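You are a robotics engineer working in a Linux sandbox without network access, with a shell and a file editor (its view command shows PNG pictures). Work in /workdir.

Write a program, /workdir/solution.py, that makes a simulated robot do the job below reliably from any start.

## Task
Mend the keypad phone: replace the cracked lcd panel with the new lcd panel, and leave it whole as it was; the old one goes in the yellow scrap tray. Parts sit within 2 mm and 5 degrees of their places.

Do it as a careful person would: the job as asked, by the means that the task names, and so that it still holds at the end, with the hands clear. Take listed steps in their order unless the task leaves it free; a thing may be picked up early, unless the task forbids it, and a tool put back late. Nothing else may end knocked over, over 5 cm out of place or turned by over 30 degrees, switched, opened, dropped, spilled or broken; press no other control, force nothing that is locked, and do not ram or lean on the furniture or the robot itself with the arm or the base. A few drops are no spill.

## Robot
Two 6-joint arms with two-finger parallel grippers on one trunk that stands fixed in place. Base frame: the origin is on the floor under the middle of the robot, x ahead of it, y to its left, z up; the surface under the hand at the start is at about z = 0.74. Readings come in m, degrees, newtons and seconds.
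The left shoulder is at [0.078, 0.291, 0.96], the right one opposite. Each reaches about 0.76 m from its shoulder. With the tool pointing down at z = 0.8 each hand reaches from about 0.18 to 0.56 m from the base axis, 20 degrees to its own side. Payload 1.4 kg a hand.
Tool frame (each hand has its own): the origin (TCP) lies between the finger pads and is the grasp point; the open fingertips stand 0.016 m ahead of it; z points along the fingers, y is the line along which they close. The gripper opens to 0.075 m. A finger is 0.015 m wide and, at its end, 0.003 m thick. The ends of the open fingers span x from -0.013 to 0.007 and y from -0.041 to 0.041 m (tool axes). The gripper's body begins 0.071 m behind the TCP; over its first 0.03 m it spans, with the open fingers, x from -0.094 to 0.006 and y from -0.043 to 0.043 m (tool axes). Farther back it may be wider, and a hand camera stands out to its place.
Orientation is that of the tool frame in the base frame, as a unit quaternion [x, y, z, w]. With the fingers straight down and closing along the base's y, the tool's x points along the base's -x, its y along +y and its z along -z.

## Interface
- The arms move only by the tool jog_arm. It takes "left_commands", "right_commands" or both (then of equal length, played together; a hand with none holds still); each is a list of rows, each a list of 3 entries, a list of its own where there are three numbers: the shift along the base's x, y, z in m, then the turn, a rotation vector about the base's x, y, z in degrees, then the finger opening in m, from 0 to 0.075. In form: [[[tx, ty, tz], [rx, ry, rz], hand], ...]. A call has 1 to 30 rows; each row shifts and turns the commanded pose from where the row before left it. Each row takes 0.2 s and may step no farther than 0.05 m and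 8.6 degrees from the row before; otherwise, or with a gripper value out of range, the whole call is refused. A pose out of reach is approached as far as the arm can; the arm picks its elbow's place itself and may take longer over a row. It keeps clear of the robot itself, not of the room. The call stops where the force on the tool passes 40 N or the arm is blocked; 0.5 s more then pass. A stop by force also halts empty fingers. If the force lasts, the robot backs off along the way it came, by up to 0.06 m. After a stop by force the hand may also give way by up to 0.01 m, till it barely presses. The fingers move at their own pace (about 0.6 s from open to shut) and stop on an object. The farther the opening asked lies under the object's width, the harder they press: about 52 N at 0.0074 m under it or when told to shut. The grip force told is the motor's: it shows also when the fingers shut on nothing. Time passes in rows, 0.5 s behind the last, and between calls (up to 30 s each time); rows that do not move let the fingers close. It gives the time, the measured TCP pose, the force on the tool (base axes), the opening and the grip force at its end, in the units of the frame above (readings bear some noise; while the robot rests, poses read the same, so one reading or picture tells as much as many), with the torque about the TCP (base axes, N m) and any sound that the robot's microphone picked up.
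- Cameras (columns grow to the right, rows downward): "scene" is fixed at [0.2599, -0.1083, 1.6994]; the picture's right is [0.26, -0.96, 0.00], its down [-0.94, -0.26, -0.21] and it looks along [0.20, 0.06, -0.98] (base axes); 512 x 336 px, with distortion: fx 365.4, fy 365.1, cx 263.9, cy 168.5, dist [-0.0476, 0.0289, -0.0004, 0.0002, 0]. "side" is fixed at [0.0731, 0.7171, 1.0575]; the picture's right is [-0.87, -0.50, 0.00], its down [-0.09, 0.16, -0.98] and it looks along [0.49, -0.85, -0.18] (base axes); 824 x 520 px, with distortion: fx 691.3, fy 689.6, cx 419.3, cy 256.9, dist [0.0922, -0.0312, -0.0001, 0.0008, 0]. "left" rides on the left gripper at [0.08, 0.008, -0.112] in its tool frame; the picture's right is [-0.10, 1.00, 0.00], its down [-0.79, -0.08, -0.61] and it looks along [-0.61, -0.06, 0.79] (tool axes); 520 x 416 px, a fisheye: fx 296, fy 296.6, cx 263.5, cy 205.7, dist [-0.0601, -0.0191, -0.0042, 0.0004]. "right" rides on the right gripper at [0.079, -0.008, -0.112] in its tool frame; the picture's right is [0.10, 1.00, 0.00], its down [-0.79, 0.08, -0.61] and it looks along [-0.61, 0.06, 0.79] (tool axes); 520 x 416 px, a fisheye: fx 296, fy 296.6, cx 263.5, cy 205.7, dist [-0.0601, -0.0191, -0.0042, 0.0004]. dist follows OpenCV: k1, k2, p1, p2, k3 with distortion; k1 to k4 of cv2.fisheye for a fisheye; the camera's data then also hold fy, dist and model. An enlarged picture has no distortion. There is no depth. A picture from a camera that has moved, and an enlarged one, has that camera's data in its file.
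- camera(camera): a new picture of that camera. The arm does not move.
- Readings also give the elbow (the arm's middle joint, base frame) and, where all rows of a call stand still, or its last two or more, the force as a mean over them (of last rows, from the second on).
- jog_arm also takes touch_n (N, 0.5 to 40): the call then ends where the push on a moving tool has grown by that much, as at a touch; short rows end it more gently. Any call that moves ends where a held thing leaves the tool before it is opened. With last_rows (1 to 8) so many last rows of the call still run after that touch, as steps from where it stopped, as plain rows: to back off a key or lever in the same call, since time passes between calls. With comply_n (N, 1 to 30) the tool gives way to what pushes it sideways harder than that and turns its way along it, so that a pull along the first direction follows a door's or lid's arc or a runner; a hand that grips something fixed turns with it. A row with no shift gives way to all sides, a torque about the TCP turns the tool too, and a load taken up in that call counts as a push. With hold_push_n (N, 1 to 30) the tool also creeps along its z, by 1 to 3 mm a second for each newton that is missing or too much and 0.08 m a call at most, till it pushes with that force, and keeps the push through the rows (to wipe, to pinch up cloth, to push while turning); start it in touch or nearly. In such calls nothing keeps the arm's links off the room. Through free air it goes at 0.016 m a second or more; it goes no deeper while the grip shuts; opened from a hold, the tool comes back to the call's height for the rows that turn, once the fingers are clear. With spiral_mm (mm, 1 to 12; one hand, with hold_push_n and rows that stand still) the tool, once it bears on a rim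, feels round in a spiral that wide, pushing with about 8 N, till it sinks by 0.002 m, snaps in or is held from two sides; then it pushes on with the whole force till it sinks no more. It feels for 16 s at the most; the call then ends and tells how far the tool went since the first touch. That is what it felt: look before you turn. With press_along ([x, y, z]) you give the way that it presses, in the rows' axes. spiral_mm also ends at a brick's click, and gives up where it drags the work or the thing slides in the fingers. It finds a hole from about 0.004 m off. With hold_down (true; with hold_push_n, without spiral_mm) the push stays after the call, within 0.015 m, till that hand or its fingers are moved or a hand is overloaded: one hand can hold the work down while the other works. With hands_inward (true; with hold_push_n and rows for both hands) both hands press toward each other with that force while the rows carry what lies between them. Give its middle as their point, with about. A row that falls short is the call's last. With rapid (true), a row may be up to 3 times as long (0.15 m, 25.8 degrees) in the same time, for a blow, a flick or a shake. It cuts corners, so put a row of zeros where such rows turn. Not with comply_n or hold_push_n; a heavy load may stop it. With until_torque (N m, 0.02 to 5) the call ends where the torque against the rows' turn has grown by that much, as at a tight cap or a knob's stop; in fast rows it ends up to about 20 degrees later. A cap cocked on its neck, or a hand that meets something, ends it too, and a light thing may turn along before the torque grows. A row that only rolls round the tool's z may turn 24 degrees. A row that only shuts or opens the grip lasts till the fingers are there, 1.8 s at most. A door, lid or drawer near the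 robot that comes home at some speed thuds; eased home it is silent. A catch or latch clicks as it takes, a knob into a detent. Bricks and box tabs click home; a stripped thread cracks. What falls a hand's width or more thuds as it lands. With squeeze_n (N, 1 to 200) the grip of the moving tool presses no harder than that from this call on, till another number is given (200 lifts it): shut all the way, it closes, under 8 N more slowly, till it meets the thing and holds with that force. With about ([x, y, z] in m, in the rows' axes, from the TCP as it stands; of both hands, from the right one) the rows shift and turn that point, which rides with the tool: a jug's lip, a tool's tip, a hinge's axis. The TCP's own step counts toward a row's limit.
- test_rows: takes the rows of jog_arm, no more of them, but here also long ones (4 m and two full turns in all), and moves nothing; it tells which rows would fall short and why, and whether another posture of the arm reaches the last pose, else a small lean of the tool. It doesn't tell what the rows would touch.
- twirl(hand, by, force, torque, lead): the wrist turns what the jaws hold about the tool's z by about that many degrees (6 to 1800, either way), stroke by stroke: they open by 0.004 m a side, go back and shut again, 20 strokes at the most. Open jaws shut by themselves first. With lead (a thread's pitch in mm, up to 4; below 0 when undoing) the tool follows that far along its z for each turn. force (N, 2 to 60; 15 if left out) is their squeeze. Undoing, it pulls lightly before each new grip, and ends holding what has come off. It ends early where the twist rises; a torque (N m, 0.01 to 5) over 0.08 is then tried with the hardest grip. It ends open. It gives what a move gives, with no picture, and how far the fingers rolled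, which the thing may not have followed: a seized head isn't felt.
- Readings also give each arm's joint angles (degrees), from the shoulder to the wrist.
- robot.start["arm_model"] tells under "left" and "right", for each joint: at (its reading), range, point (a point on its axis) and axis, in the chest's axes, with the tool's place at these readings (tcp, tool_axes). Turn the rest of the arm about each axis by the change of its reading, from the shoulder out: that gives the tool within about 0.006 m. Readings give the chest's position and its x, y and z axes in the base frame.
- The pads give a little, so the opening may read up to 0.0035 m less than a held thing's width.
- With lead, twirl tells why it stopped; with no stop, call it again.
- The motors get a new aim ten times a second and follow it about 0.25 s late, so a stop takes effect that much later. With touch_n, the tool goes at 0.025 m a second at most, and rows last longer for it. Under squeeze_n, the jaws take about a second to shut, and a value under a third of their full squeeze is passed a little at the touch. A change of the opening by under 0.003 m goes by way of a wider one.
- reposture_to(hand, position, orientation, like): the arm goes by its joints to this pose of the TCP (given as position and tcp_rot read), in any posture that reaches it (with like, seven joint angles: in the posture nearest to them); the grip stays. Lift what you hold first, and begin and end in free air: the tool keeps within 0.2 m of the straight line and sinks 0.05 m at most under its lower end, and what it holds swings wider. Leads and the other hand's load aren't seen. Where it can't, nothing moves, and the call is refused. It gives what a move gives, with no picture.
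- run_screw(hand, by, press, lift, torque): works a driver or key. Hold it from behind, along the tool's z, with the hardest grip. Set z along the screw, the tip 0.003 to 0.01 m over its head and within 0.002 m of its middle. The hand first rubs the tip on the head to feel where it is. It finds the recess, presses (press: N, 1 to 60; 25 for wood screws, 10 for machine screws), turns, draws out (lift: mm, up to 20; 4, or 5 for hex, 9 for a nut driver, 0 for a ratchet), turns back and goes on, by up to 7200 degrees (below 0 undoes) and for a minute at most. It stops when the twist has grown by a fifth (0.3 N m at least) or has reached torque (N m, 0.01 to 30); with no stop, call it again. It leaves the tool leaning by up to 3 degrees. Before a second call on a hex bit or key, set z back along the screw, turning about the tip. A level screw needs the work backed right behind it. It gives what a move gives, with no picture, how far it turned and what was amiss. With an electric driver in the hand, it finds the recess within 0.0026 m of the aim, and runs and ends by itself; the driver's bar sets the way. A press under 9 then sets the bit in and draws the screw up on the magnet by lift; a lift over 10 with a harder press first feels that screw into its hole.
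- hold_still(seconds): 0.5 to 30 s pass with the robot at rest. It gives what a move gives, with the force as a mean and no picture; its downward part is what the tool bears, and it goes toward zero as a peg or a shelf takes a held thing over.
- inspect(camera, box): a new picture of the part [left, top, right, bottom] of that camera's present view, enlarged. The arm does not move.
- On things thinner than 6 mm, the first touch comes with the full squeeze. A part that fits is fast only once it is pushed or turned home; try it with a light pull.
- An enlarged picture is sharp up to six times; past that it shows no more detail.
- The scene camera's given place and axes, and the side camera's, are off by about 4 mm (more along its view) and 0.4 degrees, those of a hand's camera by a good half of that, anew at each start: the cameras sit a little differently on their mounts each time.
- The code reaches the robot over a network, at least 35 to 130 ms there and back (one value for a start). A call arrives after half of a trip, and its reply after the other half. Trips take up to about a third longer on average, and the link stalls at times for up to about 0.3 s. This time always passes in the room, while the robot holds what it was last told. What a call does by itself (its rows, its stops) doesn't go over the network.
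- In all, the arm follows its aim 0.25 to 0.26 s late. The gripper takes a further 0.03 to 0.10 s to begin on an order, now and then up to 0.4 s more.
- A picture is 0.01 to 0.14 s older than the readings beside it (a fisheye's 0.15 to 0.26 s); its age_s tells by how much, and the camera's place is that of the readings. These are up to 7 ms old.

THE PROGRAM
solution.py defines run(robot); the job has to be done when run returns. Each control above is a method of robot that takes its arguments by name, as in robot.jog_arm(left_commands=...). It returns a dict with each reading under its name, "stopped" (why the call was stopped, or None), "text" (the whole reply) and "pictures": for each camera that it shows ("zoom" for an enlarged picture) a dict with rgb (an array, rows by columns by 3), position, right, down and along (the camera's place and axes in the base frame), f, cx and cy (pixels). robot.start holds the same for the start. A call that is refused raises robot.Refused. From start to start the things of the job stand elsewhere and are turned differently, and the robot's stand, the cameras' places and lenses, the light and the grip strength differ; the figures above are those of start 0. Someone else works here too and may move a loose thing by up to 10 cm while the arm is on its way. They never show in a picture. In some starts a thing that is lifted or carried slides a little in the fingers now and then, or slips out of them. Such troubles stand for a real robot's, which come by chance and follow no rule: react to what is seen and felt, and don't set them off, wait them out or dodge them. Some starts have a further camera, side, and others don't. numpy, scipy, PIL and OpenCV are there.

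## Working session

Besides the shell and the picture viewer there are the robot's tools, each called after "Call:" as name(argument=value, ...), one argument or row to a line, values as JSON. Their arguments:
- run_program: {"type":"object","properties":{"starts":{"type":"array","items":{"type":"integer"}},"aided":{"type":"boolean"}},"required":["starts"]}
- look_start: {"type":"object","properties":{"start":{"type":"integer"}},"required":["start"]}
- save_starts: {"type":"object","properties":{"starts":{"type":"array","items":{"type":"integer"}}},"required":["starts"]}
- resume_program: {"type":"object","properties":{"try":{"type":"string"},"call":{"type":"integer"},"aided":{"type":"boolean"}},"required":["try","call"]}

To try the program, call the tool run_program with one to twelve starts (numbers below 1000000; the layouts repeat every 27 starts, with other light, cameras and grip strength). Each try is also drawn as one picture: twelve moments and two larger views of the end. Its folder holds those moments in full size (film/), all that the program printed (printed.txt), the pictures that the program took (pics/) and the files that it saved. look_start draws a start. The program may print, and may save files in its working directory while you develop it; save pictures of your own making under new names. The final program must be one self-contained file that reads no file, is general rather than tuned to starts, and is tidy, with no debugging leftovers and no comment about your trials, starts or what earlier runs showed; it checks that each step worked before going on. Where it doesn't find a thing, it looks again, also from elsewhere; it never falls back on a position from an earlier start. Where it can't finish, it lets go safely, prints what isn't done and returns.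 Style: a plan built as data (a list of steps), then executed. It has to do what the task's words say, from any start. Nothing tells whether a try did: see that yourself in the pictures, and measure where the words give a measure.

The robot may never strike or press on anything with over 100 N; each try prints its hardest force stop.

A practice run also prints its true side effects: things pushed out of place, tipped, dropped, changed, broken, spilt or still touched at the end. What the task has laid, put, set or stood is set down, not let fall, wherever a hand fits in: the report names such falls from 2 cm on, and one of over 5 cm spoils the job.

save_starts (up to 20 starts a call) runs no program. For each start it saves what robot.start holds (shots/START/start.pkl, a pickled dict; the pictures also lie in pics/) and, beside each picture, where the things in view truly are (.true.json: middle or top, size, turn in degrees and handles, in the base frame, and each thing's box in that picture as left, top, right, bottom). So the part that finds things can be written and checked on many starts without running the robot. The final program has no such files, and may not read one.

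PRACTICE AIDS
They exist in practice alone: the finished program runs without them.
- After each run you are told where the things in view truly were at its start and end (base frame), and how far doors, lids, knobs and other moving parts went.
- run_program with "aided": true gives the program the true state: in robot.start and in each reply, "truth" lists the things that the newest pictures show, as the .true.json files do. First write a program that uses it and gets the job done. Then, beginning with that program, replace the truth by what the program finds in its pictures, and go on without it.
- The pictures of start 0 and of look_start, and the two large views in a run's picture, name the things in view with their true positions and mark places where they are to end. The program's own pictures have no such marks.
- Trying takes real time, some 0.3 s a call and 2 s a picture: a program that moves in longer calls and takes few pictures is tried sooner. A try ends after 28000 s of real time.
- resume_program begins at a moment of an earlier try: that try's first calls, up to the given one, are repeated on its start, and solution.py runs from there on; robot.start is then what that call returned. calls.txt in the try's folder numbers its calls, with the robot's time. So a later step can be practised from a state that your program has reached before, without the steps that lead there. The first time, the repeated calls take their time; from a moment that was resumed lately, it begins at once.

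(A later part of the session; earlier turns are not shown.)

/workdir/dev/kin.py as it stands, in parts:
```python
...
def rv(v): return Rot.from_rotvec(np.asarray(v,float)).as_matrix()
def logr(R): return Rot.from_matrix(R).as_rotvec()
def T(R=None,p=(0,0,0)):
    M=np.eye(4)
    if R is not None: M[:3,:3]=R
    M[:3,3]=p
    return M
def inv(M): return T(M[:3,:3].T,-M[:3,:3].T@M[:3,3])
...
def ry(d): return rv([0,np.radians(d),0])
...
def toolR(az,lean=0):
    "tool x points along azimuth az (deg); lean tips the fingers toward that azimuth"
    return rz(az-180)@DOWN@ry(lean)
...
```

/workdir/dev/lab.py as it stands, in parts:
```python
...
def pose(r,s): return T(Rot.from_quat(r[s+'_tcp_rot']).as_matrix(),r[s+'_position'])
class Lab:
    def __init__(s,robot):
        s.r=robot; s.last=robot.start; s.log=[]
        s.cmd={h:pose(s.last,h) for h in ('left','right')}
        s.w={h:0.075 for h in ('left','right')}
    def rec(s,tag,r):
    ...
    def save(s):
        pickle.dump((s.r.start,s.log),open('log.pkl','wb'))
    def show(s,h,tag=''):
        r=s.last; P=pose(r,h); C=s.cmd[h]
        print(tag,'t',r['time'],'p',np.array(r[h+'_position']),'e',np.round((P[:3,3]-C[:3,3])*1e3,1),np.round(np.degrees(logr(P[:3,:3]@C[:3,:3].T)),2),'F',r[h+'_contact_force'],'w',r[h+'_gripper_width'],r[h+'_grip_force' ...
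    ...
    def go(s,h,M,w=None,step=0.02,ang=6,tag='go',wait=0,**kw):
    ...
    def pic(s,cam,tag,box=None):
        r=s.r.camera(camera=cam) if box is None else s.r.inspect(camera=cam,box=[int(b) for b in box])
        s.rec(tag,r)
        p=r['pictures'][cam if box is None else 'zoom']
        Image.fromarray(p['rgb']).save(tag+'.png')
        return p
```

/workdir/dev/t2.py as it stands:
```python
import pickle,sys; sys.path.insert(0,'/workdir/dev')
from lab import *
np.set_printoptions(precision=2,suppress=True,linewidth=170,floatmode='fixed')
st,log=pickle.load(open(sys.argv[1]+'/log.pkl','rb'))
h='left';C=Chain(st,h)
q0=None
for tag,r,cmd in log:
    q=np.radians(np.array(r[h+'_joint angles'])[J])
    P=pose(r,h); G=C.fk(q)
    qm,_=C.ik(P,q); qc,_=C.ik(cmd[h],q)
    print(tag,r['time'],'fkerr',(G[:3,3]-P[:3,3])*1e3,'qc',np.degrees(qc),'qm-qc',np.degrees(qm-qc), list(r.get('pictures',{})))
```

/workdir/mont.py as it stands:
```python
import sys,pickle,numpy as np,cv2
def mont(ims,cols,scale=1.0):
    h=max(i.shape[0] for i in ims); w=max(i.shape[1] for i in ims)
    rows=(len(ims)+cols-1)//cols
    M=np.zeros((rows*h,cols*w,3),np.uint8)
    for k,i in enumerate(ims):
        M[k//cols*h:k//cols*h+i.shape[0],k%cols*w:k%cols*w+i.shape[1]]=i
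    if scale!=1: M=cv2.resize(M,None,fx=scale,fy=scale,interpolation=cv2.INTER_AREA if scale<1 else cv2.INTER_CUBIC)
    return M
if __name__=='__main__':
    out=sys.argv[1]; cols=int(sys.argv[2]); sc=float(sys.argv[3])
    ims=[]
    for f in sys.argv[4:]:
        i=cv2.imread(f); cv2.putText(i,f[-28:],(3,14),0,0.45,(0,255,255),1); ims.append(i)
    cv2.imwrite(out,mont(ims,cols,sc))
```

```bash
cd /workdir; sed -i "s/^for tag,r,cmd in log:/for tag,r,cmd in log:\n    if h+'_joint angles' not in r: print(tag,list(r),r['text']); continue/" dev/t2.py; python3 dev/t2.py runs/004_start0
```

```text
go 3.8 fkerr [-0.28 -0.31 -0.50] qc [ 14.60  52.35  55.54  68.24  75.50 105.10] qm-qc [ 0.38 -1.63  1.89  0.11  1.05 -1.75] []
go 5.0 fkerr [-0.53 -0.30 -0.38] qc [ 14.60  52.35  55.54  68.24  75.50 105.10] qm-qc [ 0.38 -1.55  1.65  0.18  0.99 -0.50] []
a0 ['stopped', 'text', 'taken', 'pictures'] taken
a1 ['stopped', 'text', '1.95 times; it has an f, cx and cy of its own', 'pictures'] 1.95 times; it has an f, cx and cy of its own
go 6.6 fkerr [-0.10 -0.19  0.26] qc [ 14.60  55.42  63.68  57.03  75.50 105.10] qm-qc [ 0.39 -1.27 -0.22  1.40  0.92 -0.37] []
b0 ['stopped', 'text', 'taken', 'pictures'] taken
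b1 ['stopped', 'text', '1.49 times; it has an f, cx and cy of its own', 'pictures'] 1.49 times; it has an f, cx and cy of its own
+0 7.8 fkerr [-0.12 -0.24 -0.15] qc [ 14.57  55.69  63.17  57.28  75.50 105.07] qm-qc [ 0.39 -1.41  0.14  0.41  0.87 -0.43] []
+0 8.6 fkerr [0.58 0.20 0.29] qc [ 14.54  55.96  62.66  57.53  75.49 105.04] qm-qc [ 0.40 -1.44  0.67  0.15  0.89 -0.29] []
+0 9.3 fkerr [0.55 0.26 0.44] qc [ 14.51  56.24  62.14  57.78  75.49 105.01] qm-qc [ 0.42 -1.52  1.06  0.00  0.85 -0.29] []
+0 10.1 fkerr [0.35 0.19 0.27] qc [ 14.48  56.51  61.61  58.04  75.49 104.98] qm-qc [ 0.43 -1.73  1.51 -0.51  0.83 -0.24] []
+0 10.9 fkerr [ 0.11  0.37 -0.30] qc [ 14.45  56.79  61.08  58.30  75.49 104.95] qm-qc [ 0.40 -1.52  0.99 -0.67  0.94 -0.30] []
+0 11.9 fkerr [0.09 0.03 0.02] qc [ 14.42  57.07  60.55  58.56  75.49 104.92] qm-qc [ 0.38 -1.41  0.95 -0.83  0.90 -0.23] []
-0 12.7 fkerr [0.19 0.03 0.12] qc [ 14.45  56.79  61.08  58.30  75.49 104.95] qm-qc [ 0.37 -1.05  0.25 -0.40  0.95 -0.25] []
-0 13.4 fkerr [ 0.47 -0.20  0.50] qc [ 14.48  56.51  61.61  58.04  75.49 104.98] qm-qc [ 0.31 -0.83 -0.16 -0.29  0.89 -0.30] []
-0 14.2 fkerr [ 0.07 -0.11 -0.55] qc [ 14.51  56.24  62.14  57.78  75.49 105.01] qm-qc [ 0.29 -0.52 -0.71  0.06  0.95 -0.33] []
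-0 15.0 fkerr [ 0.03  0.06 -0.49] qc [ 14.54  55.96  62.65  57.53  75.49 105.04] qm-qc [ 0.24 -0.32 -0.72  0.09  0.80 -0.33] []
-0 15.8 fkerr [ 0.05  0.10 -0.12] qc [ 14.57  55.69  63.17  57.28  75.50 105.07] qm-qc [ 0.25 -0.02 -0.73  0.42  0.90 -0.32] []
-0 16.7 fkerr [-0.27  0.24 -0.28] qc [ 14.60  55.42  63.68  57.03  75.50 105.10] qm-qc [ 0.20  0.44 -1.14  0.95  0.83 -0.43] []
-0 17.5 fkerr [-0.26  0.19 -0.54] qc [ 14.62  55.16  64.18  56.78  75.50 105.13] qm-qc [ 0.17  0.62 -1.04  0.93  0.85 -0.41] []
-0 18.3 fkerr [ 0.22  0.33 -0.13] qc [ 14.65  54.89  64.68  56.54  75.50 105.16] qm-qc [ 0.17  0.97 -0.82  1.03  0.83 -0.41] []
+1 19.1 fkerr [-0.19 -0.04 -0.45] qc [ 14.54  54.84  64.79  56.52  75.49 105.04] qm-qc [ 0.25  0.89 -0.64  0.75  0.89 -0.23] []
+1 19.9 fkerr [-0.01 -0.24 -0.30] qc [ 14.43  54.78  64.90  56.50  75.49 104.92] qm-qc [ 0.33  0.89 -0.29  0.54  0.84 -0.25] []
+1 20.7 fkerr [-0.51 -0.38 -0.72] qc [ 14.31  54.72  65.00  56.48  75.48 104.81] qm-qc [ 0.43  0.91 -0.23  0.53  0.92 -0.07] []
+1 21.5 fkerr [-0.10 -0.03  0.12] qc [ 14.20  54.67  65.11  56.46  75.47 104.69] qm-qc [ 0.50  0.99 -0.39  0.59  0.93 -0.00] []
+1 22.3 fkerr [ 0.08 -0.08  0.06] qc [ 14.08  54.61  65.21  56.44  75.46 104.57] qm-qc [ 0.54  0.97 -0.39  0.58  0.93  0.21] []
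+1 23.1 fkerr [-0.16 -0.47  0.36] qc [ 13.97  54.56  65.31  56.42  75.46 104.45] qm-qc [ 0.50  1.13 -0.64  0.67  0.93  0.17] []
-1 23.9 fkerr [ 0.22 -0.57  0.50] qc [ 14.08  54.61  65.21  56.44  75.46 104.57] qm-qc [ 0.39  1.09 -0.52  0.63  0.93  0.05] []
-1 24.6 fkerr [ 0.32 -0.47  0.50] qc [ 14.20  54.67  65.11  56.46  75.47 104.69] qm-qc [ 0.29  1.01 -0.38  0.59  0.92 -0.05] []
-1 25.4 fkerr [ 0.32 -0.57  0.40] qc [ 14.31  54.72  65.00  56.48  75.48 104.81] qm-qc [ 0.17  0.89 -0.17  0.52  0.92 -0.01] []
-1 26.2 fkerr [ 0.02  0.06 -0.06] qc [ 14.43  54.78  64.90  56.50  75.49 104.92] qm-qc [ 0.08  0.94 -0.24  0.64  0.81 -0.27] []
-1 27.0 fkerr [-0.24 -0.45  0.04] qc [ 14.54  54.84  64.79  56.52  75.49 105.04] qm-qc [-0.02  0.78  0.11  0.37  0.74 -0.36] []
-1 27.8 fkerr [-0.30 -0.66 -0.16] qc [ 14.65  54.89  64.68  56.54  75.50 105.16] qm-qc [-0.04  0.79  0.02  0.57  0.79 -0.48] []
-1 28.6 fkerr [-0.12 -0.16 -0.16] qc [ 14.77  54.95  64.57  56.56  75.51 105.28] qm-qc [-0.09  0.73  0.12  0.53  0.78 -0.53] []
-1 29.4 fkerr [-0.20 -0.17 -0.26] qc [ 14.88  55.01  64.46  56.58  75.52 105.40] qm-qc [-0.11  0.66  0.24  0.50  0.78 -0.55] []
+2 30.2 fkerr [-0.04  0.34 -0.26] qc [ 14.88  54.93  64.37  56.75  75.52 105.40] qm-qc [-0.15  0.74  0.31  0.34  0.79 -0.50] []
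+2 30.9 fkerr [-0.30 -0.07 -0.46] qc [ 14.88  54.86  64.27  56.92  75.52 105.40] qm-qc [-0.10  0.80  0.39  0.19  0.79 -0.45] []
+2 31.7 fkerr [-0.04  0.44 -0.56] qc [ 14.88  54.79  64.18  57.09  75.52 105.40] qm-qc [-0.13  0.88  0.47  0.05  0.79 -0.49] []
+2 32.6 fkerr [-0.03 -0.46  0.40] qc [ 14.88  54.71  64.08  57.26  75.52 105.40] qm-qc [-0.13  0.93  0.54 -0.07  0.79 -0.49] []
+2 33.4 fkerr [-0.03 -0.46  0.30] qc [ 14.88  54.64  63.98  57.43  75.52 105.40] qm-qc [-0.13  0.99  0.62 -0.22  0.79 -0.49] []
+2 34.2 fkerr [-0.03 -0.36  0.10] qc [ 14.88  54.57  63.89  57.60  75.52 105.40] qm-qc [-0.12  1.05  0.70 -0.36  0.79 -0.48] []
-2 35.0 fkerr [-0.13 -0.36  0.10] qc [ 14.88  54.64  63.98  57.43  75.52 105.40] qm-qc [-0.13  1.01  0.55 -0.16  0.79 -0.48] []
-2 35.8 fkerr [-0.16 -0.07  0.00] qc [ 14.88  54.71  64.08  57.26  75.52 105.40] qm-qc [-0.09  0.97  0.36  0.06  0.79 -0.45] []
-2 36.6 fkerr [ 0.22 -0.07  0.04] qc [ 14.88  54.79  64.18  57.09  75.52 105.40] qm-qc [-0.07  0.73  0.58 -0.09  0.83 -0.41] []
-2 37.4 fkerr [0.02 0.13 0.04] qc [ 14.88  54.86  64.27  56.92  75.52 105.40] qm-qc [-0.05  0.72  0.36  0.13  0.83 -0.39] []
-2 38.2 fkerr [-0.08  0.13  0.04] qc [ 14.88  54.93  64.37  56.75  75.52 105.40] qm-qc [-0.06  0.67  0.22  0.33  0.83 -0.39] []
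-2 39.0 fkerr [-0.08  0.23  0.04] qc [ 14.88  55.01  64.46  56.59  75.52 105.40] qm-qc [-0.04  0.60  0.11  0.50  0.83 -0.38] []
-2 39.8 fkerr [-0.08  0.23  0.04] qc [ 14.88  55.09  64.55  56.42  75.52 105.40] qm-qc [-0.04  0.52  0.02  0.66  0.83 -0.38] []
-2 40.5 fkerr [-0.28 -0.17  0.14] qc [ 14.88  55.16  64.64  56.25  75.52 105.40] qm-qc [-0.10  0.48 -0.11  0.85  0.83 -0.44] []
```

```bash
cd /workdir; cat >> dev/lab.py <<'E'
CAM={'left':(np.array([0.08,0.008,-0.112]),),}
def project(p,X):
    "pixels of base-frame points in picture p"
    R=np.array([p['right'],p['down'],p['along']]); c=(np.atleast_2d(X)-p['position'])@R.T
    return proj_cam(p,c)
def proj_cam(p,c):
    x=c[:,:2]/c[:,2:]; m=p.get('model')
    if m=='fisheye':
        r=np.hypot(c[:,0],c[:,1])+1e-12; t=np.arctan2(r,c[:,2]); k=p['dist']
        x=c[:,:2]*(t*(1+k[0]*t**2+k[1]*t**4+k[2]*t**6+k[3]*t**8)/r)[:,None]
    elif m=='radial':
        k1,k2,p1,p2,k3=p['dist']; r2=(x**2).sum(1); a,b=x.T; g=1+k1*r2+k2*r2**2+k3*r2**3
        x=np.c_[a*g+2*p1*a*b+p2*(r2+2*a*a),b*g+p1*(r2+2*b*b)+2*p2*a*b]
    return x*[p['f'],p.get('fy',p['f'])]+[p['cx'],p['cy']]
def camT(p):
    U,_,V=np.linalg.svd(np.array([p['right'],p['down'],p['along']]).T)
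    return T(U@V,p['position'])
def hand_view(L,h):
    "the hand camera's data at the present reading"
    p=dict(L.r.start['pictures'][h]); M=pose(L.last_move,h)@inv(pose(L.r.start,h))@camT(p)
    p['position']=M[:3,3];p['right'],p['down'],p['along']=M[:3,:3].T
    return p
def zoom_on(L,cam,pts,tag,pad=8):
    p=hand_view(L,cam) if cam in('left','right') else L.r.start['pictures'][cam]
    uv=project(p,pts); H,W=p['rgb'].shape[:2]
    lo=np.clip(uv.min(0)-pad,0,[W-9,H-9]); hi=np.clip(uv.max(0)+pad,lo+8,[W,H])
    return L.pic(cam,tag,[*lo,*hi])
def boxpts(c,h): return np.array(c)+np.array([[i,j,k] for i in(-1,1) for j in(-1,1) for k in(-1,1)])*h
E
python3 - <<'E'
s=open('/workdir/dev/lab.py').read()
s=s.replace("s.r=robot; s.last=robot.start;","s.r=robot; s.last=s.last_move=robot.start;")
s=s.replace("        s.last=r\n","        s.last=r\n        if 'left_position' in r: s.last_move=r\n")
s=s.replace("r=s.last; P=pose(r,h)","r=s.last_move; P=pose(r,h)")
open('/workdir/dev/lab.py','w').write(s)
E
cat > solution.py <<'E'
import sys; sys.path.insert(0,'/workdir/dev')
from lab import *
def run(robot):
    L=Lab(robot)
    y0=0.092
    F=np.array([0.53,y0,0.76])
    fix=boxpts(F+[0,-0.008,-0.005],[0.036,0.088,0.012])
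    L.go('right',T(toolR(180,0),[0.3,-0.25,0.95]))
    k=0
    for az,lean,tilt,p in [(270,15,0,(0,0,0.12)),(270,15,0,(0,0,0.065)),(270,30,0,(0,-0.01,0.07)),(270,10,0,(0,0.04,0.065)),(250,15,-20,(-0.02,0,0.08)),(225,0,-10,(0,0.02,0.08)),(180,0,-25,(-0.01,0,0.07)),(180,0,-40,(-0.04,0,0.06))]:
        L.go('left',T(ry(tilt)@toolR(az,lean),F+p),wait=3)
        L.pic('left',f'r{k}'); zoom_on(L,'left',fix,f'z{k}',12); 
        if k==1:
            tip=pose(L.last_move,'left')[:3,3]
            zoom_on(L,'side',boxpts(tip,[0.05,0.03,0.03]),'side_f')
            L.pic('left','fing',[180,140,380,260])
            zoom_on(L,'left',boxpts(F+[0,-0.075,0],[0.036,0.02,0.012]),'near',5)
            zoom_on(L,'scene',fix,'scene_fix',5)
            L.go('right',T(ry(-35)@toolR(180,0),[0.43,y0-0.02,0.81]),wait=3)
            L.pic('right','rr'); zoom_on(L,'right',boxpts(tip,[0.04,0.03,0.03]),'right_f')
            zoom_on(L,'right',fix,'right_fix',12)
            L.go('right',T(toolR(180,0),[0.3,-0.25,0.95]))
        k+=1
    L.go('left',T(toolR(270,15),[0.53,y0+0.2,0.84]),wait=3)
    L.pic('left','mat'); L.pic('left','matz',[120,20,420,300])
    L.save()
E
```

```text
(no output)
```

Call:
run_program(
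  starts=[0],
)

```text
start 0: the program ran to its end; ended at 41 s after 37 calls; force stops 0; side effects: none; picture: runs/005_start0/film.png
truly, at the start (base frame, m): new lcd panel middle [0.549, -0.059, 0.742], turned -57.0 degrees; front housing middle [0.53, 0.092, 0.768], turned -90.0 degrees; rear housing middle [0.53, 0.092, 0.772], turned -90.0 degrees; red back cover middle [0.53, 0.092, 0.777], turned -90.0 degrees; scrap tray top [0.396, 0.026, 0.744], turned 2.0 degrees; yellow scrap tray middle [0.396, 0.026, 0.752], turned 2.0 degrees; purple cell middle [0.455, -0.233, 0.772], turned 98.0 degrees; purple cell middle [0.505, -0.233, 0.772], turned -90.0 degrees; purple cell middle [0.455, -0.283, 0.772], turned 145.0 degrees; purple cell middle [0.505, -0.283, 0.772], turned -43.0 degrees; purple cell middle [0.455, -0.333, 0.772], turned -168.0 degrees; purple cell middle [0.505, -0.333, 0.772], turned 4.0 degrees; purple cell middle [0.455, -0.383, 0.772], turned -121.0 degrees; purple cell middle [0.505, -0.383, 0.772], turned 51.0 degrees; blue control board middle [0.59, -0.308, 0.755], turned -92.0 degrees
truly, at the end (base frame, m): new lcd panel middle [0.549, -0.059, 0.742], turned -57.0 degrees; front housing middle [0.53, 0.092, 0.768], turned -90.0 degrees; rear housing middle [0.53, 0.092, 0.772], turned -90.0 degrees; red back cover middle [0.53, 0.092, 0.777], turned -90.0 degrees; scrap tray top [0.396, 0.026, 0.744], turned 2.0 degrees; purple cell middle [0.455, -0.233, 0.772], turned 98.0 degrees; purple cell middle [0.455, -0.283, 0.772], turned 145.0 degrees; purple cell middle [0.455, -0.333, 0.772], turned -168.0 degrees; purple cell middle [0.505, -0.233, 0.772], turned -90.0 degrees; purple cell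 middle [0.455, -0.383, 0.772], turned -121.0 degrees; purple cell middle [0.505, -0.283, 0.772], turned -43.0 degrees; purple cell middle [0.505, -0.333, 0.772], turned 4.0 degrees; purple cell middle [0.505, -0.383, 0.772], turned 51.0 degrees; yellow scrap tray middle [0.396, 0.026, 0.752], turned 2.0 degrees; blue control board middle [0.59, -0.308, 0.755], turned -92.0 degrees; leaflet middle [0.769, -0.001, 0.873], turned -79.0 degrees
go t 2.4 p [ 0.2981 -0.2491  0.9468] e [-1.9  0.9 -3.2] [-0.46  1.03 -0.69] F [2.1, 1.1, 0.8] w 0.0745 0.0  
go t 6.8 p [0.5247 0.0926 0.8831] e [-5.3  0.6  3.1] [ 1.18 -0.12 -0.88] F [-3.5, 1.1, 0.1] w 0.075 0.0  
go t 9.0 p [0.5318 0.0906 0.8361] e [ 1.8 -1.4 11.1] [ 0.54 -1.58 -0.85] F [0.1, -0.5, 1.2] w 0.075 0.0  
go t 15.3 p [0.4243 0.0643 0.8139] e [-5.7 -7.7  3.9] [-0.39  1.28  0.48] F [-2.4, -4.5, 1.5] w 0.0745 0.1  
go t 20.4 p [ 0.3048 -0.2475  0.9438] e [ 4.8  2.5 -6.2] [-0.8  -0.34 -0.8 ] F [1.7, 1.5, -0.3] w 0.0745 0.1  
go t 22.2 p [0.5303 0.0814 0.8335] e [ 0.3 -0.6  3.5] [1.08 0.03 0.41] F [0.1, 0.3, 1.2] w 0.075 0.0  
go t 24.6 p [0.5248 0.1288 0.8148] e [ -5.2  -3.2 -10.2] [-0.38  0.84  0.33] F [-1.3, -0.3, -1.1] w 0.075 0.2  
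go t 27.2 p [0.5071 0.0947 0.8278] e [ -2.9   2.7 -12.2] [0.05 2.28 0.9 ] F [4.4, -1.3, -0.4] w 0.075 0.0  
go t 29.8 p [0.5323 0.1133 0.8481] e [2.3 1.3 8.1] [-1.17 -1.13  0.77] F [-6.8, 2.4, -0.7] w 0.075 0.1  
go t 33.0 p [0.5161 0.0945 0.8161] e [ -3.9   2.5 -13.9] [0.12 2.27 0.5 ] F [6.1, -1.8, -1.2] w 0.075 0.2  
go t 35.2 p [0.4863 0.0941 0.8071] e [ -3.7   2.1 -12.9] [0.32 2.08 0.12] F [3.1, -1.9, -2.2] w 0.075 0.1  
go t 40.5 p [0.5292 0.2928 0.8452] e [-0.8  0.8  5.2] [ 1.27 -1.03 -1.01] F [-5.5, -1.5, 0.6] w 0.075 0.0
```

```bash
cd /workdir/runs/005_start0; python3 ../../mont.py ../../v/m.jpg 3 1 side_f.png right_f.png fing.png near.png right_fix.png matz.png;  python3 ../../mont.py ../../v/m2.jpg 3 1 z2.png z3.png z4.png z5.png z6.png z7.png
```

```text
(no output)
```

View /workdir/v/m.jpg

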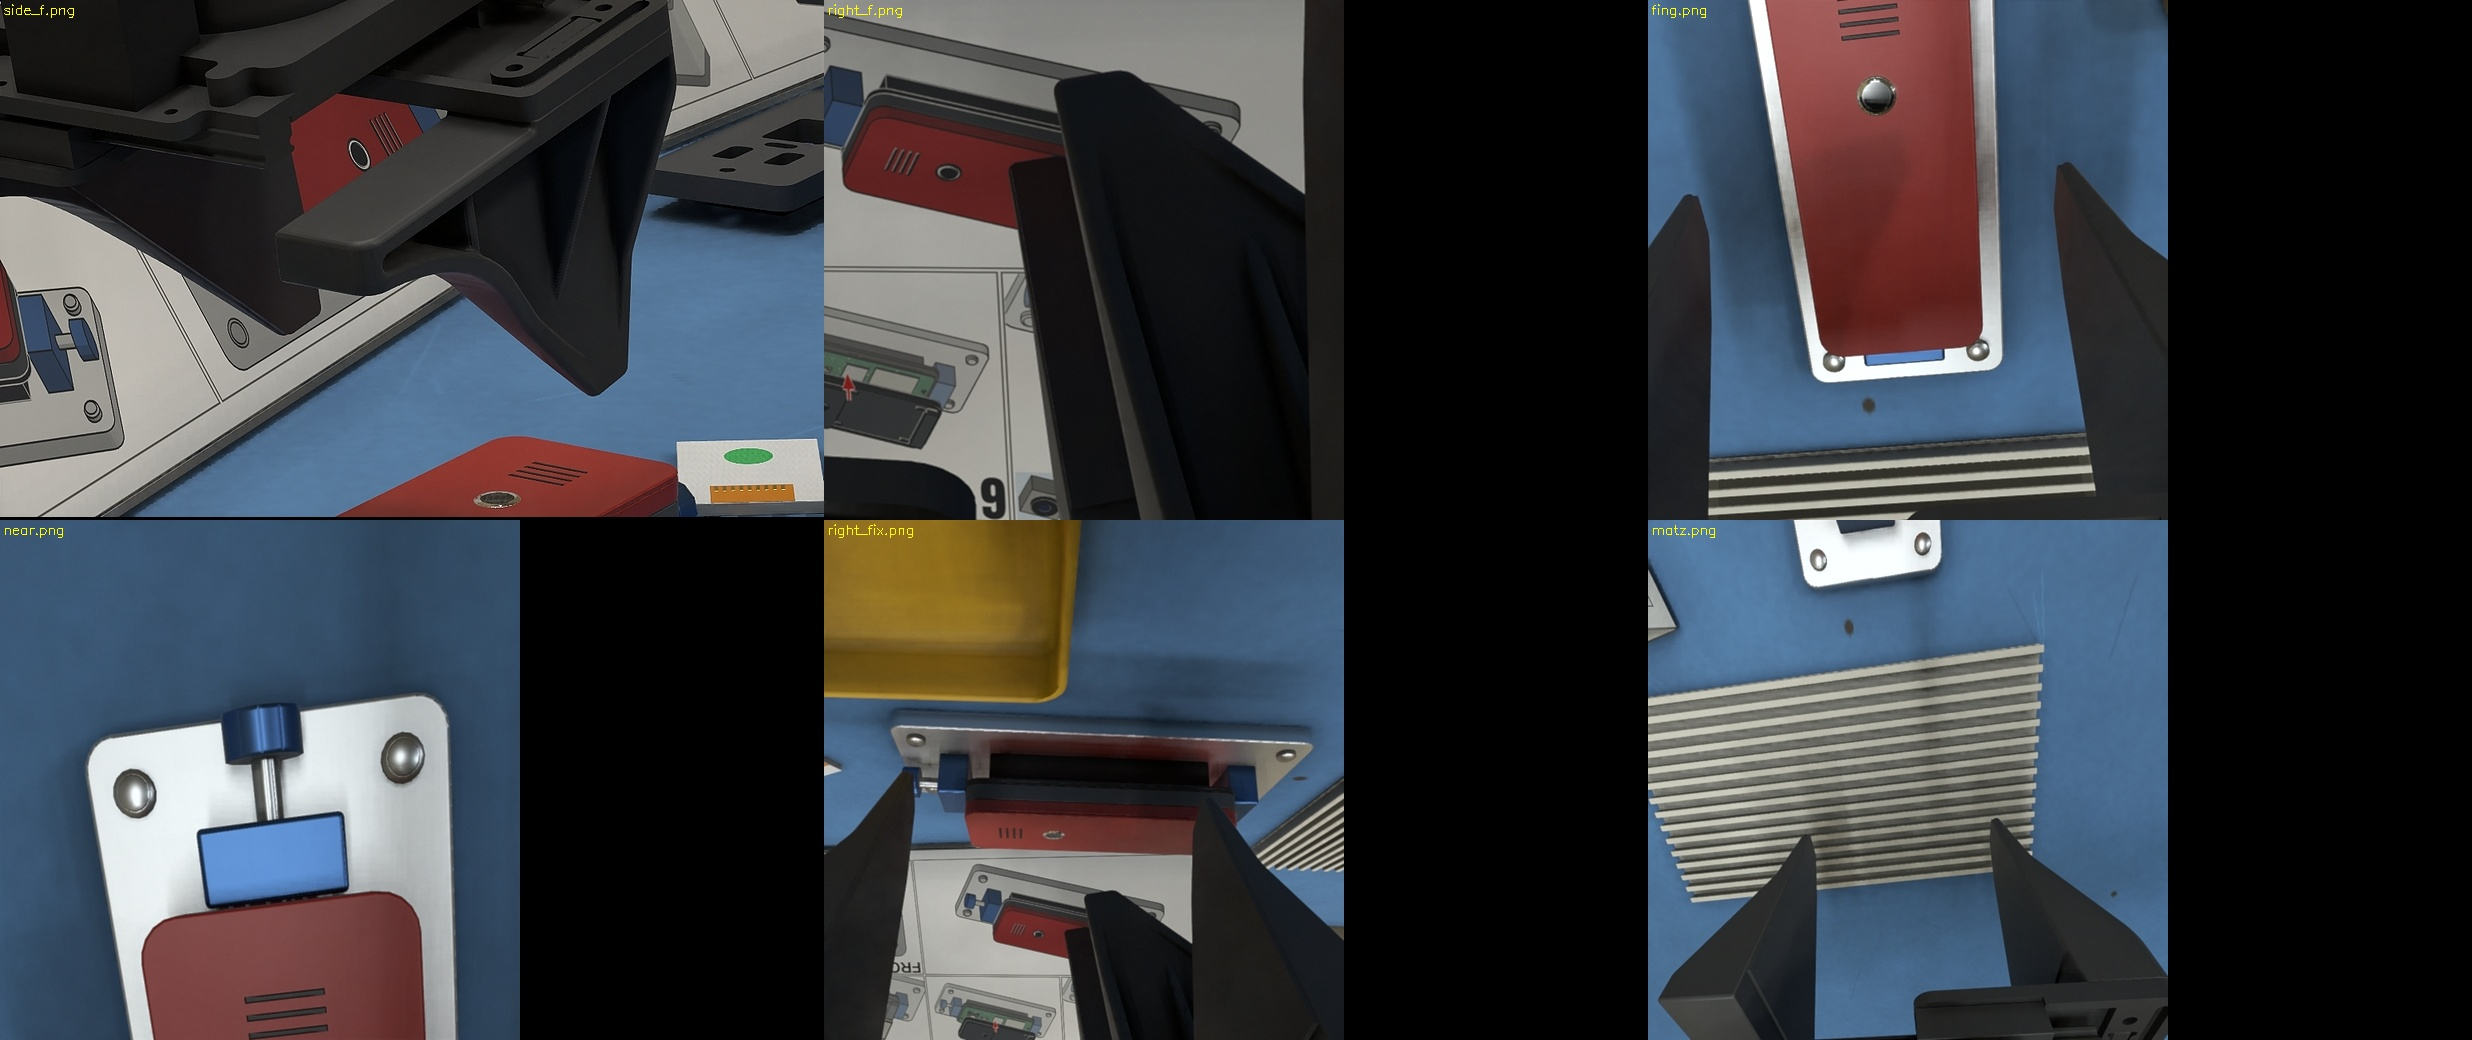

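View /workdir/v/m2.jpg

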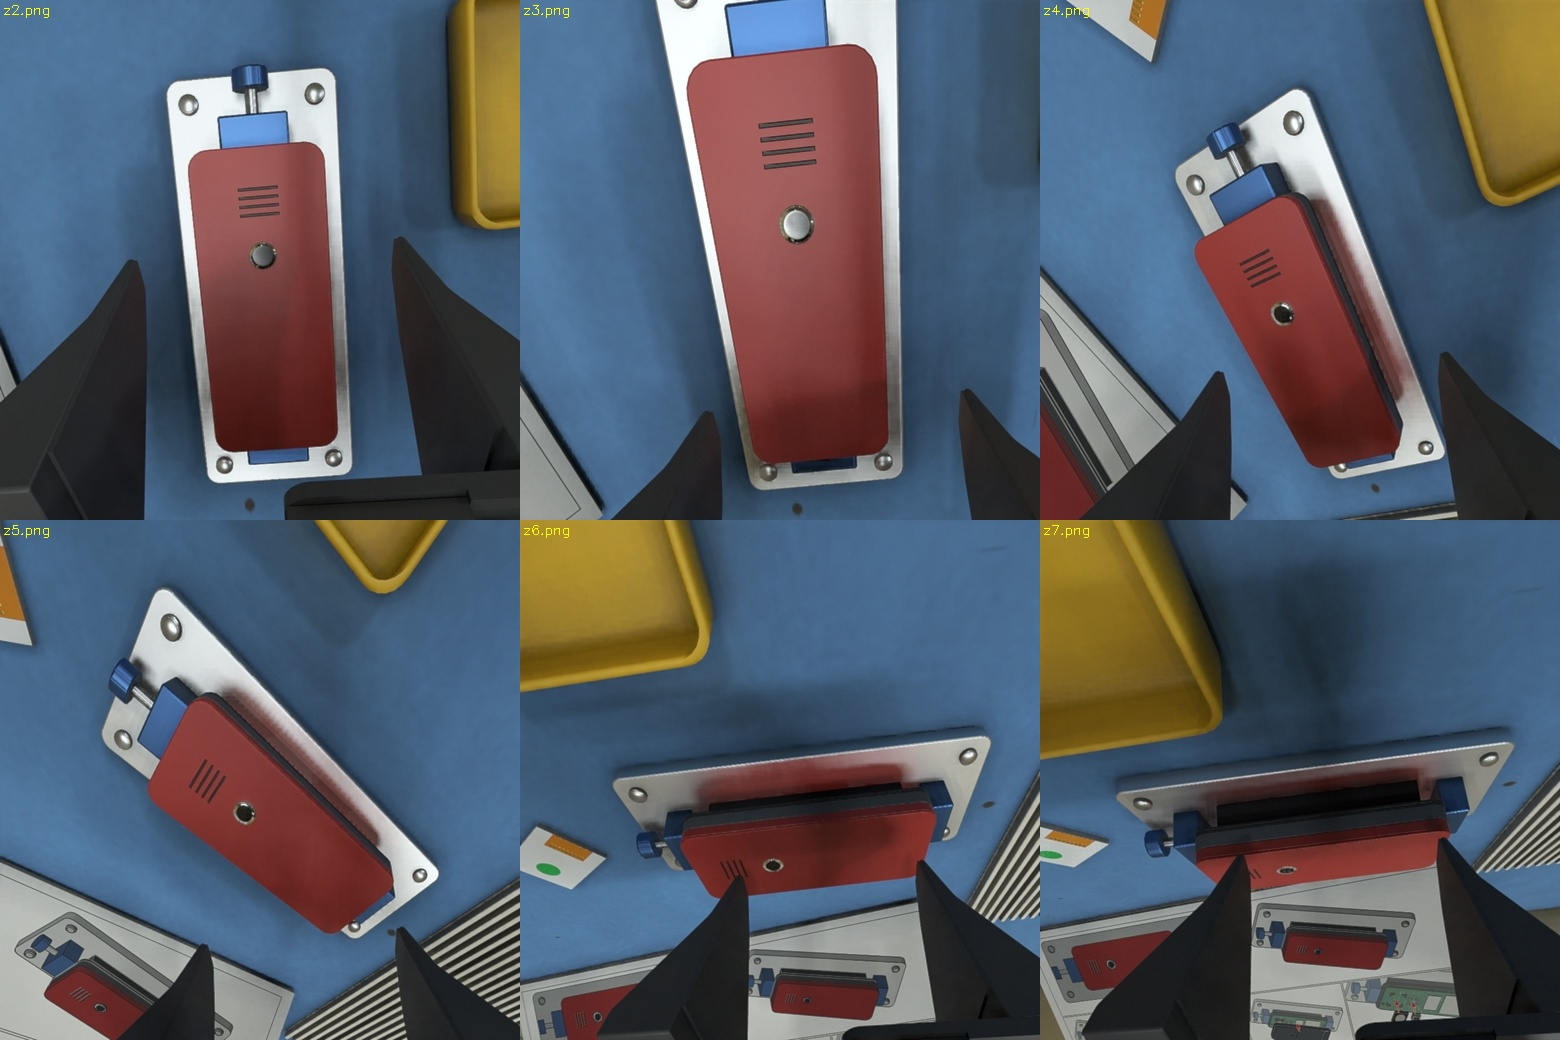

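```bash
cd /workdir; cat > dev/fit.py <<'E'
import numpy as np,cv2,pickle
from lab import *
from scipy.optimize import least_squares
from scipy.ndimage import map_coordinates,gaussian_filter1d
MM=1e-3
def load(run):
    st,log=pickle.load(open(f'/workdir/runs/{run}/log.pkl','rb'))
    D={};last=st
    for tag,r,cmd in log:
        if 'left_position' in r: last=r
        for c,p in r.get('pictures',{}).items():
            p=dict(p);p['read']=last;p['cmd']=cmd;D[tag]=p
    return st,log,D
def d6(v): return T(rv(v[3:]),v[:3])
def ap(M,P): return P@M[:3,:3].T+M[:3,3]
def rrect(x0,x1,y0,y1,z,r=0,n=(8,20),nc=3,sides='nsew'):
    "points (mm) and outward normals of a rounded rectangle"
    P=[];N=[]
    def lin(a,b,k): return a+(b-a)*(np.arange(k)+.5)/k
    m=max(r,0.7)
    if 's' in sides:
        for x in lin(x0+m,x1-m,n[0]): P.append([x,y0,z]);N.append([0,-1,0])
    if 'n' in sides:
        for x in lin(x0+m,x1-m,n[0]): P.append([x,y1,z]);N.append([0,1,0])
    if 'w' in sides:
        for y in lin(y0+m,y1-m,n[1]): P.append([x0,y,z]);N.append([-1,0,0])
    if 'e' in sides:
        for y in lin(y0+m,y1-m,n[1]): P.append([x1,y,z]);N.append([1,0,0])
    if nc:
        for cx,cy,a0,nm in ((x1-r,y1-r,0,'ne'),(x0+r,y1-r,90,'nw'),(x0+r,y0+r,180,'sw'),(x1-r,y0+r,270,'se')):
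            if nm[0] in sides and nm[1] in sides:
                for a in np.radians(lin(a0,a0+90,nc)):
                    P.append([cx+r*np.cos(a),cy+r*np.sin(a),z]);N.append([np.cos(a),np.sin(a),0])
    return np.array(P,float),np.array(N,float)
def circ(x,y,z,r,n=12):
    a=np.arange(n)*2*np.pi/n; N=np.c_[np.cos(a),np.sin(a),0*a]
    return np.array([x,y,z])+r*N,N
def cat(*cs): return np.vstack([c[0] for c in cs]),np.vstack([c[1] for c in cs])
def pix(p,M,P): return proj_cam(p,ap(M,P*MM))
def normals(p,M,P,N):
    u=pix(p,M,P); t=pix(p,M,P+0.01*np.cross([0,0,1],N))-u; o=pix(p,M,P+0.01*N)-u
    n=np.c_[t[:,1],-t[:,0]]; n/=np.linalg.norm(n,axis=1)[:,None]+1e-12
    return u,n*np.sign((n*o).sum(1))[:,None]
def search(p,u,n,rng,w=1.5):
    img=p['rgb'].astype(np.float32); s=np.arange(-rng-2,rng+2.01,0.25); t=np.c_[-n[:,1],n[:,0]]
    prof=0
    for k in(-w,0,w):
        xy=(u[:,None]+n[:,None]*s[None,:,None]+k*t[:,None]).astype(np.float32)
        prof=prof+cv2.remap(img,xy[...,0],xy[...,1],cv2.INTER_LINEAR,borderMode=cv2.BORDER_REPLICATE)/3
    g=np.linalg.norm(gaussian_filter1d(prof,2.5,axis=1,order=1),axis=2)*4
    g[:,:8]=0;g[:,-8:]=0
    i=np.clip((g*np.exp(-.5*(s/rng)**2)).argmax(1),1,len(s)-2);k=np.arange(len(u))
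    for _ in range(3): i=np.clip(i+np.sign(g[k,i+1]-g[k,i-1]).astype(int)*(np.maximum(g[k,i+1],g[k,i-1])>g[k,i]),1,len(s)-2)
    a,b,c=g[k,i-1],g[k,i],g[k,i+1]
    off=s[i]+0.25*np.clip(0.5*(a-c)/np.minimum(a-2*b+c,-1e-6),-1,1)
    H,W=img.shape[:2]
    ok=(b>5)&(u>3).all(1)&(u<[W-4,H-4]).all(1)
    return u+n*off[:,None],ok
def draw(p,M,P,col=(0,255,0),sc=2,im=None):
    if im is None: im=cv2.resize(p['rgb'][...,::-1],None,fx=sc,fy=sc,interpolation=cv2.INTER_CUBIC)
    for u in pix(p,M,P):
        if np.abs(u).max()<5000: cv2.circle(im,tuple(np.round(((u+.5)*sc-.5)*16).astype(int)),20,col,-1,cv2.LINE_AA,4)
    return im
def ortho(p,M,z,xr,yr,res=0.1,gain=1):
    "view of the plane z (mm) of the model; columns along +y, rows along +x"
    X,Y=np.meshgrid(np.arange(xr[0],xr[1],res),np.arange(yr[0],yr[1],res),indexing='ij')
    u=pix(p,M,np.c_[X.ravel(),Y.ravel(),np.full(X.size,z)]).reshape(*X.shape,2).astype(np.float32)
    im=cv2.remap(p['rgb'][...,::-1],u[...,0],u[...,1],cv2.INTER_CUBIC)
    if gain!=1: im=(255*(im/255.)**(1/gain)).astype(np.uint8)
    im=np.ascontiguousarray(im)
    for y in range(int(np.ceil(yr[0])),int(yr[1])):
        c=int(round((y-yr[0])/res)); cv2.line(im,(c,0),(c,12 if y%5==0 else 5),(0,255,255),1)
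        if y%5==0: cv2.putText(im,str(y),(c-8,24),0,.38,(0,255,255),1)
    for x in range(int(np.ceil(xr[0])),int(xr[1])):
        c=int(round((x-xr[0])/res)); cv2.line(im,(0,c),(12 if x%5==0 else 5,c),(0,255,255),1)
        if x%5==0: cv2.putText(im,str(x),(14,c+4),0,.38,(0,255,255),1)
    return im
E
cat > dev/t3.py <<'E'
import sys; sys.path.insert(0,'/workdir/dev')
from fit import *
st,log,D=load('005_start0')
F=T(None,[0.53,0.092,0.74])
obs={'z2':{0:(188,104),1:(314,93),2:(224,465),3:(334,458),4:(263,255)},
'z4':{0:(155,185),1:(253,122),3:(386,448),4:(242,313)},
'z5':{0:(123,219),1:(171,106),2:(354,407),3:(420,355),4:(244,292)},
'z6':{1:(118,274),3:(448,236),2:(427,311),4:(253,345)}}
def pts(s): return np.array([[s[0],s[1],7],[-s[0],s[1],7],[s[0],s[2],7],[-s[0],s[2],7],[0,s[3],40]])
names=list(obs)
def res(x):
    r=[]
    for i,k in enumerate(names):
        v=x[4+6*i:10+6*i]; M=inv(camT(D[k]))@F@d6(v)
        r+=list((pix(D[k],M,pts(x)[list(obs[k])])-np.array(list(obs[k].values()))).ravel())+list(v/[.005,.005,.005,.05,.05,.05])
    return r
o=least_squares(res,np.r_[26,-80,70,-20,np.zeros(24)],x_scale='jac');print(o.x[:4],o.cost)
Ms={}
for i,k in enumerate(names):
    v=o.x[4+6*i:10+6*i]; print(k,v[:3]*1e3,np.degrees(v[3:])); Ms[k]=inv(camT(D[k]))@F@d6(v)
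pickle.dump(Ms,open('/workdir/v/M0.pkl','wb'))
cv2.imwrite('/workdir/v/o.jpg',np.vstack([ortho(D['z2'],Ms['z2'],z,(-40,40),(-100,90),0.16) for z in (6,40)]))
E
python3 dev/t3.py
```

```text
[ 25.8351 -84.5153  75.9105 -22.1247] 6.605104252819961
z2 [ 0.7005  1.6206 -0.2852] [-1.4101 -1.662  -0.113 ]
z4 [ 2.904  -0.6704  1.182 ] [-0.6754 -2.6928 -0.1742]
z5 [ 3.0258  0.0919 -2.4216] [-0.9188 -1.7644 -0.1536]
z6 [ 6.9267 -0.9583  0.6376] [-0.0871  0.699   1.1131]
```

View /workdir/v/o.jpg

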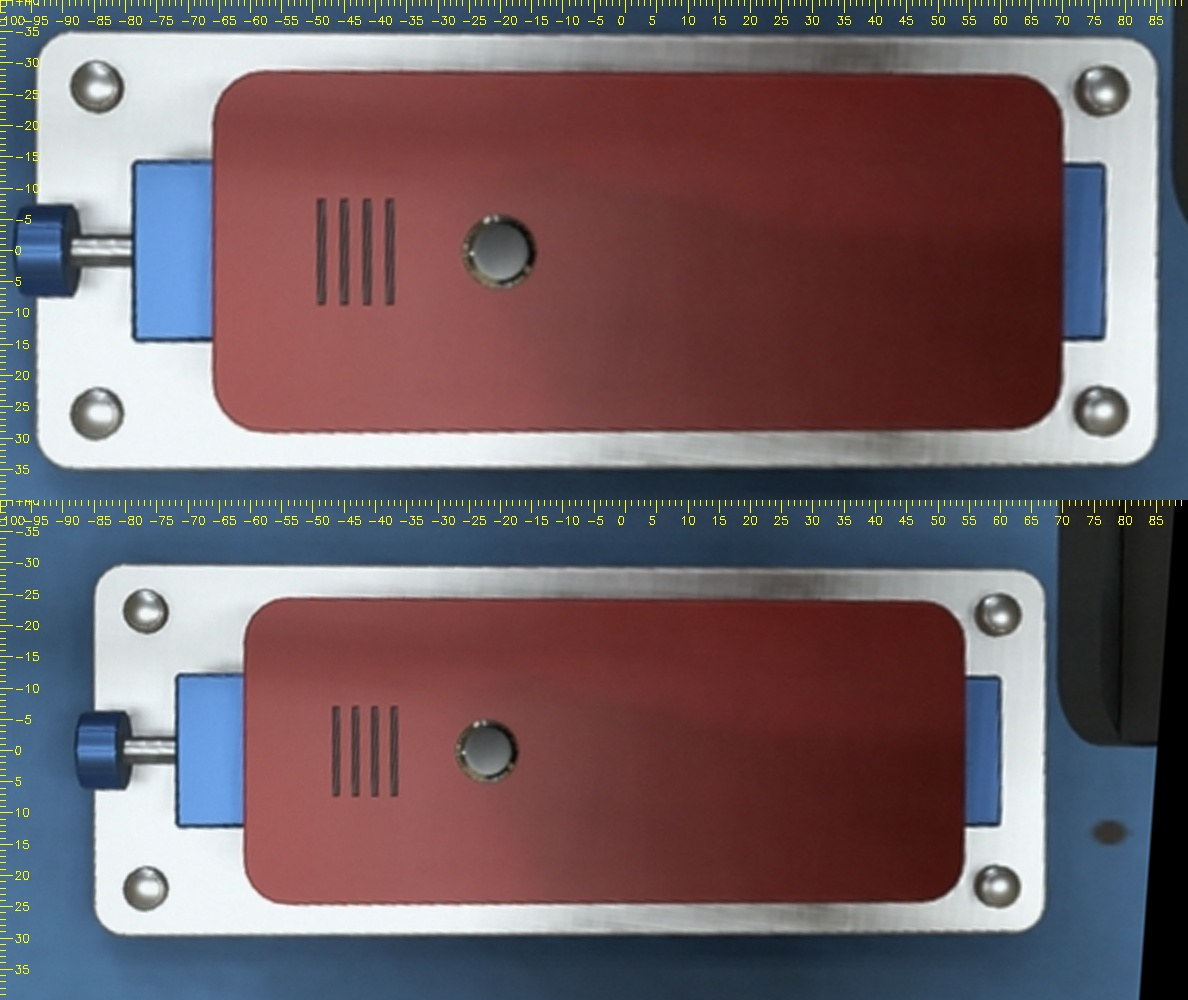

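```bash
cd /workdir; cat >> dev/fit.py <<'E'
def hidden(M,P,boxes):
    "points whose sight line passes through one of the boxes (mm)"
    c=inv(M)[:3,3]/MM; d=c-P; h=np.zeros(len(P),bool)
    for lo,hi in boxes:
        with np.errstate(divide='ignore',invalid='ignore'):
            t0=(np.array(lo)-P)/d; t1=(np.array(hi)-P)/d
        a=np.minimum(t0,t1).max(1); b=np.maximum(t0,t1).min(1)
        h|=(a<b)&(b>0.002)&(a>0.002)
    return h
def away(M,P,N,tol=0.03):
    d=inv(M)[:3,3]/MM-P; d/=np.linalg.norm(d,axis=1)[:,None]
    return (d*N).sum(1)<tol
def bundle(D,Ms,model,s0,free,rngs=(6,4,3,2,2),vis=None,fixpose=False,verbose=True):
    names=list(Ms); s=dict(s0)
    for rng in rngs:
        obs={}
        for k in names:
            P,N=model(s); u,n=normals(D[k],Ms[k],P,N); e,ok=search(D[k],u,n,rng)
            ok&=vis(k,Ms[k],P,N,s); obs[k]=(e[ok],n[ok],ok)
        def res(x):
            t=dict(s); t.update(zip(free,x)); P,N=model(t); r=[]
            for i,k in enumerate(names):
                e,n,ok=obs[k]; M=Ms[k] if fixpose else Ms[k]@d6(x[len(free)+6*i:len(free)+6*i+6]*1e-3)
                r.append(((pix(D[k],M,P[ok])-e)*n).sum(1))
            r.append(0.05*(x[:len(free)]-[s0[f] for f in free])); r.append(x[len(free):]*0.003)
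            return np.concatenate(r)
        o=least_squares(res,np.r_[[s[f] for f in free],np.zeros(0 if fixpose else 6*len(names))],loss='cauchy',f_scale=max(0.3,rng/6),max_nfev=15)
        s.update(zip(free,o.x))
        if not fixpose:
            for i,k in enumerate(names): Ms[k]=Ms[k]@d6(o.x[len(free)+6*i:len(free)+6*i+6]*1e-3)
    if verbose: print({f:round(float(s[f]),2) for f in free},'med',np.median(np.abs(o.fun)))
    return s,obs
E
cat > dev/t4.py <<'E'
import sys; sys.path.insert(0,'/workdir/dev')
from fit import *
from mont import mont
st,log,D=load('005_start0')
F=T(None,[0.53,0.092,0.74])
Ms=pickle.load(open('/workdir/v/M0.pkl','rb'))
for k in Ms: Ms[k]=Ms[k]@T(None,[0,-0.0033,0])
for k in('z0','z1','z3'): Ms[k]=inv(camT(D[k]))@camT(D['z2'])@Ms['z2']
s0=dict(px=34,py0=-89.4,py1=87.5,pz=6,pr=6,cr=7,sx=25.6,sy0=-80.3,sy1=78.3,sr=4,sz=6.8,jx=13,jy0=-69.5,jy1=69,jz=26,ly=-18.6,lr=4.9,cz=40)
def model(s):
    return cat(rrect(-24,24,-57,57,s['cz'],s['cr']),rrect(-s['px'],s['px'],s['py0'],s['py1'],s['pz'],s['pr'],(14,24)),
      *[circ(x,y,s['sz'],s['sr']) for x in(-s['sx'],s['sx']) for y in(s['sy0'],s['sy1'])],
      rrect(-s['jx'],s['jx'],s['jy0'],-58,s['jz'],0,(8,5),0,'swe'),rrect(-s['jx'],s['jx'],58,s['jy1'],s['jz'],0,(8,5),0,'nwe'),circ(0,s['ly'],s['cz'],s['lr']))
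def vis(k,M,P,N,s):
    v=away(M,P,N,0.1)|(np.abs(P[:,2]-s['sz'])<1e-6)|((P[:,2]>39)&(np.abs(P[:,0])<6)&(np.abs(P[:,1])<40))|((P[:,2]<10)&away(M,P,N,0.5))
    return v&~hidden(M,P,[([-24.5,-57.5,24],[24.5,57.5,39.5]),([-14,-70,9],[14,70,25.5]),([-7,-88,12],[7,-70,28])])
s,obs=bundle(D,Ms,model,s0,[],(16,12,8),vis)
s,obs=bundle(D,Ms,model,s0,[k for k in s0 if k!='cz'],(6,4,3,2,2),vis)
ims=[]
for k in Ms:
    E=inv(F)@camT(D[k])@Ms[k]; print(k,E[:3,3]*1e3,np.degrees(logr(E[:3,:3])))
    ims.append(draw(D[k],Ms[k],model(s)[0][obs[k][2]],sc=1))
cv2.imwrite('/workdir/v/o.jpg',mont(ims[:6],3))
pickle.dump(Ms,open('/workdir/v/M1.pkl','wb'))
E
cp mont.py dev/; time python3 dev/t4.py
```

```text
{} med 0.46801235227390825
{'px': 33.55, 'py0': -87.47, 'py1': 87.61, 'pz': 8.44, 'pr': 5.84, 'cr': 7.32, 'sx': 25.02, 'sy0': -77.98, 'sy1': 78.04, 'sr': 4.01, 'sz': 10.25, 'jx': 12.99, 'jy0': -69.97, 'jy1': 70.06, 'jz': 26.31, 'ly': -18.92, 'lr': 3.66} med 0.08701764946347461
z2 [ 0.6299 -2.8883  3.382 ] [-3.0856 -1.5255 -0.1912]
z4 [ 0.1646 -5.6232  4.0175] [-3.0224 -1.3484 -0.981 ]
z5 [ 0.7745 -4.4188  0.8199] [-2.7672 -1.0179 -0.6912]
z6 [ 4.026  -4.8519  2.3528] [-2.7623 -0.4375 -0.9297]
z0 [ 1.2951 -6.6858  2.2321] [-3.2067 -1.1307 -0.0047]
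z1 [ 0.1802 -4.2423  1.707 ] [-3.1435 -1.0978 -0.0593]
z3 [-0.3901 -1.7447  4.0045] [-2.8118 -1.1968 -0.0241]
real	0m3.019s
user	0m5.738s
sys	0m0.043s
```

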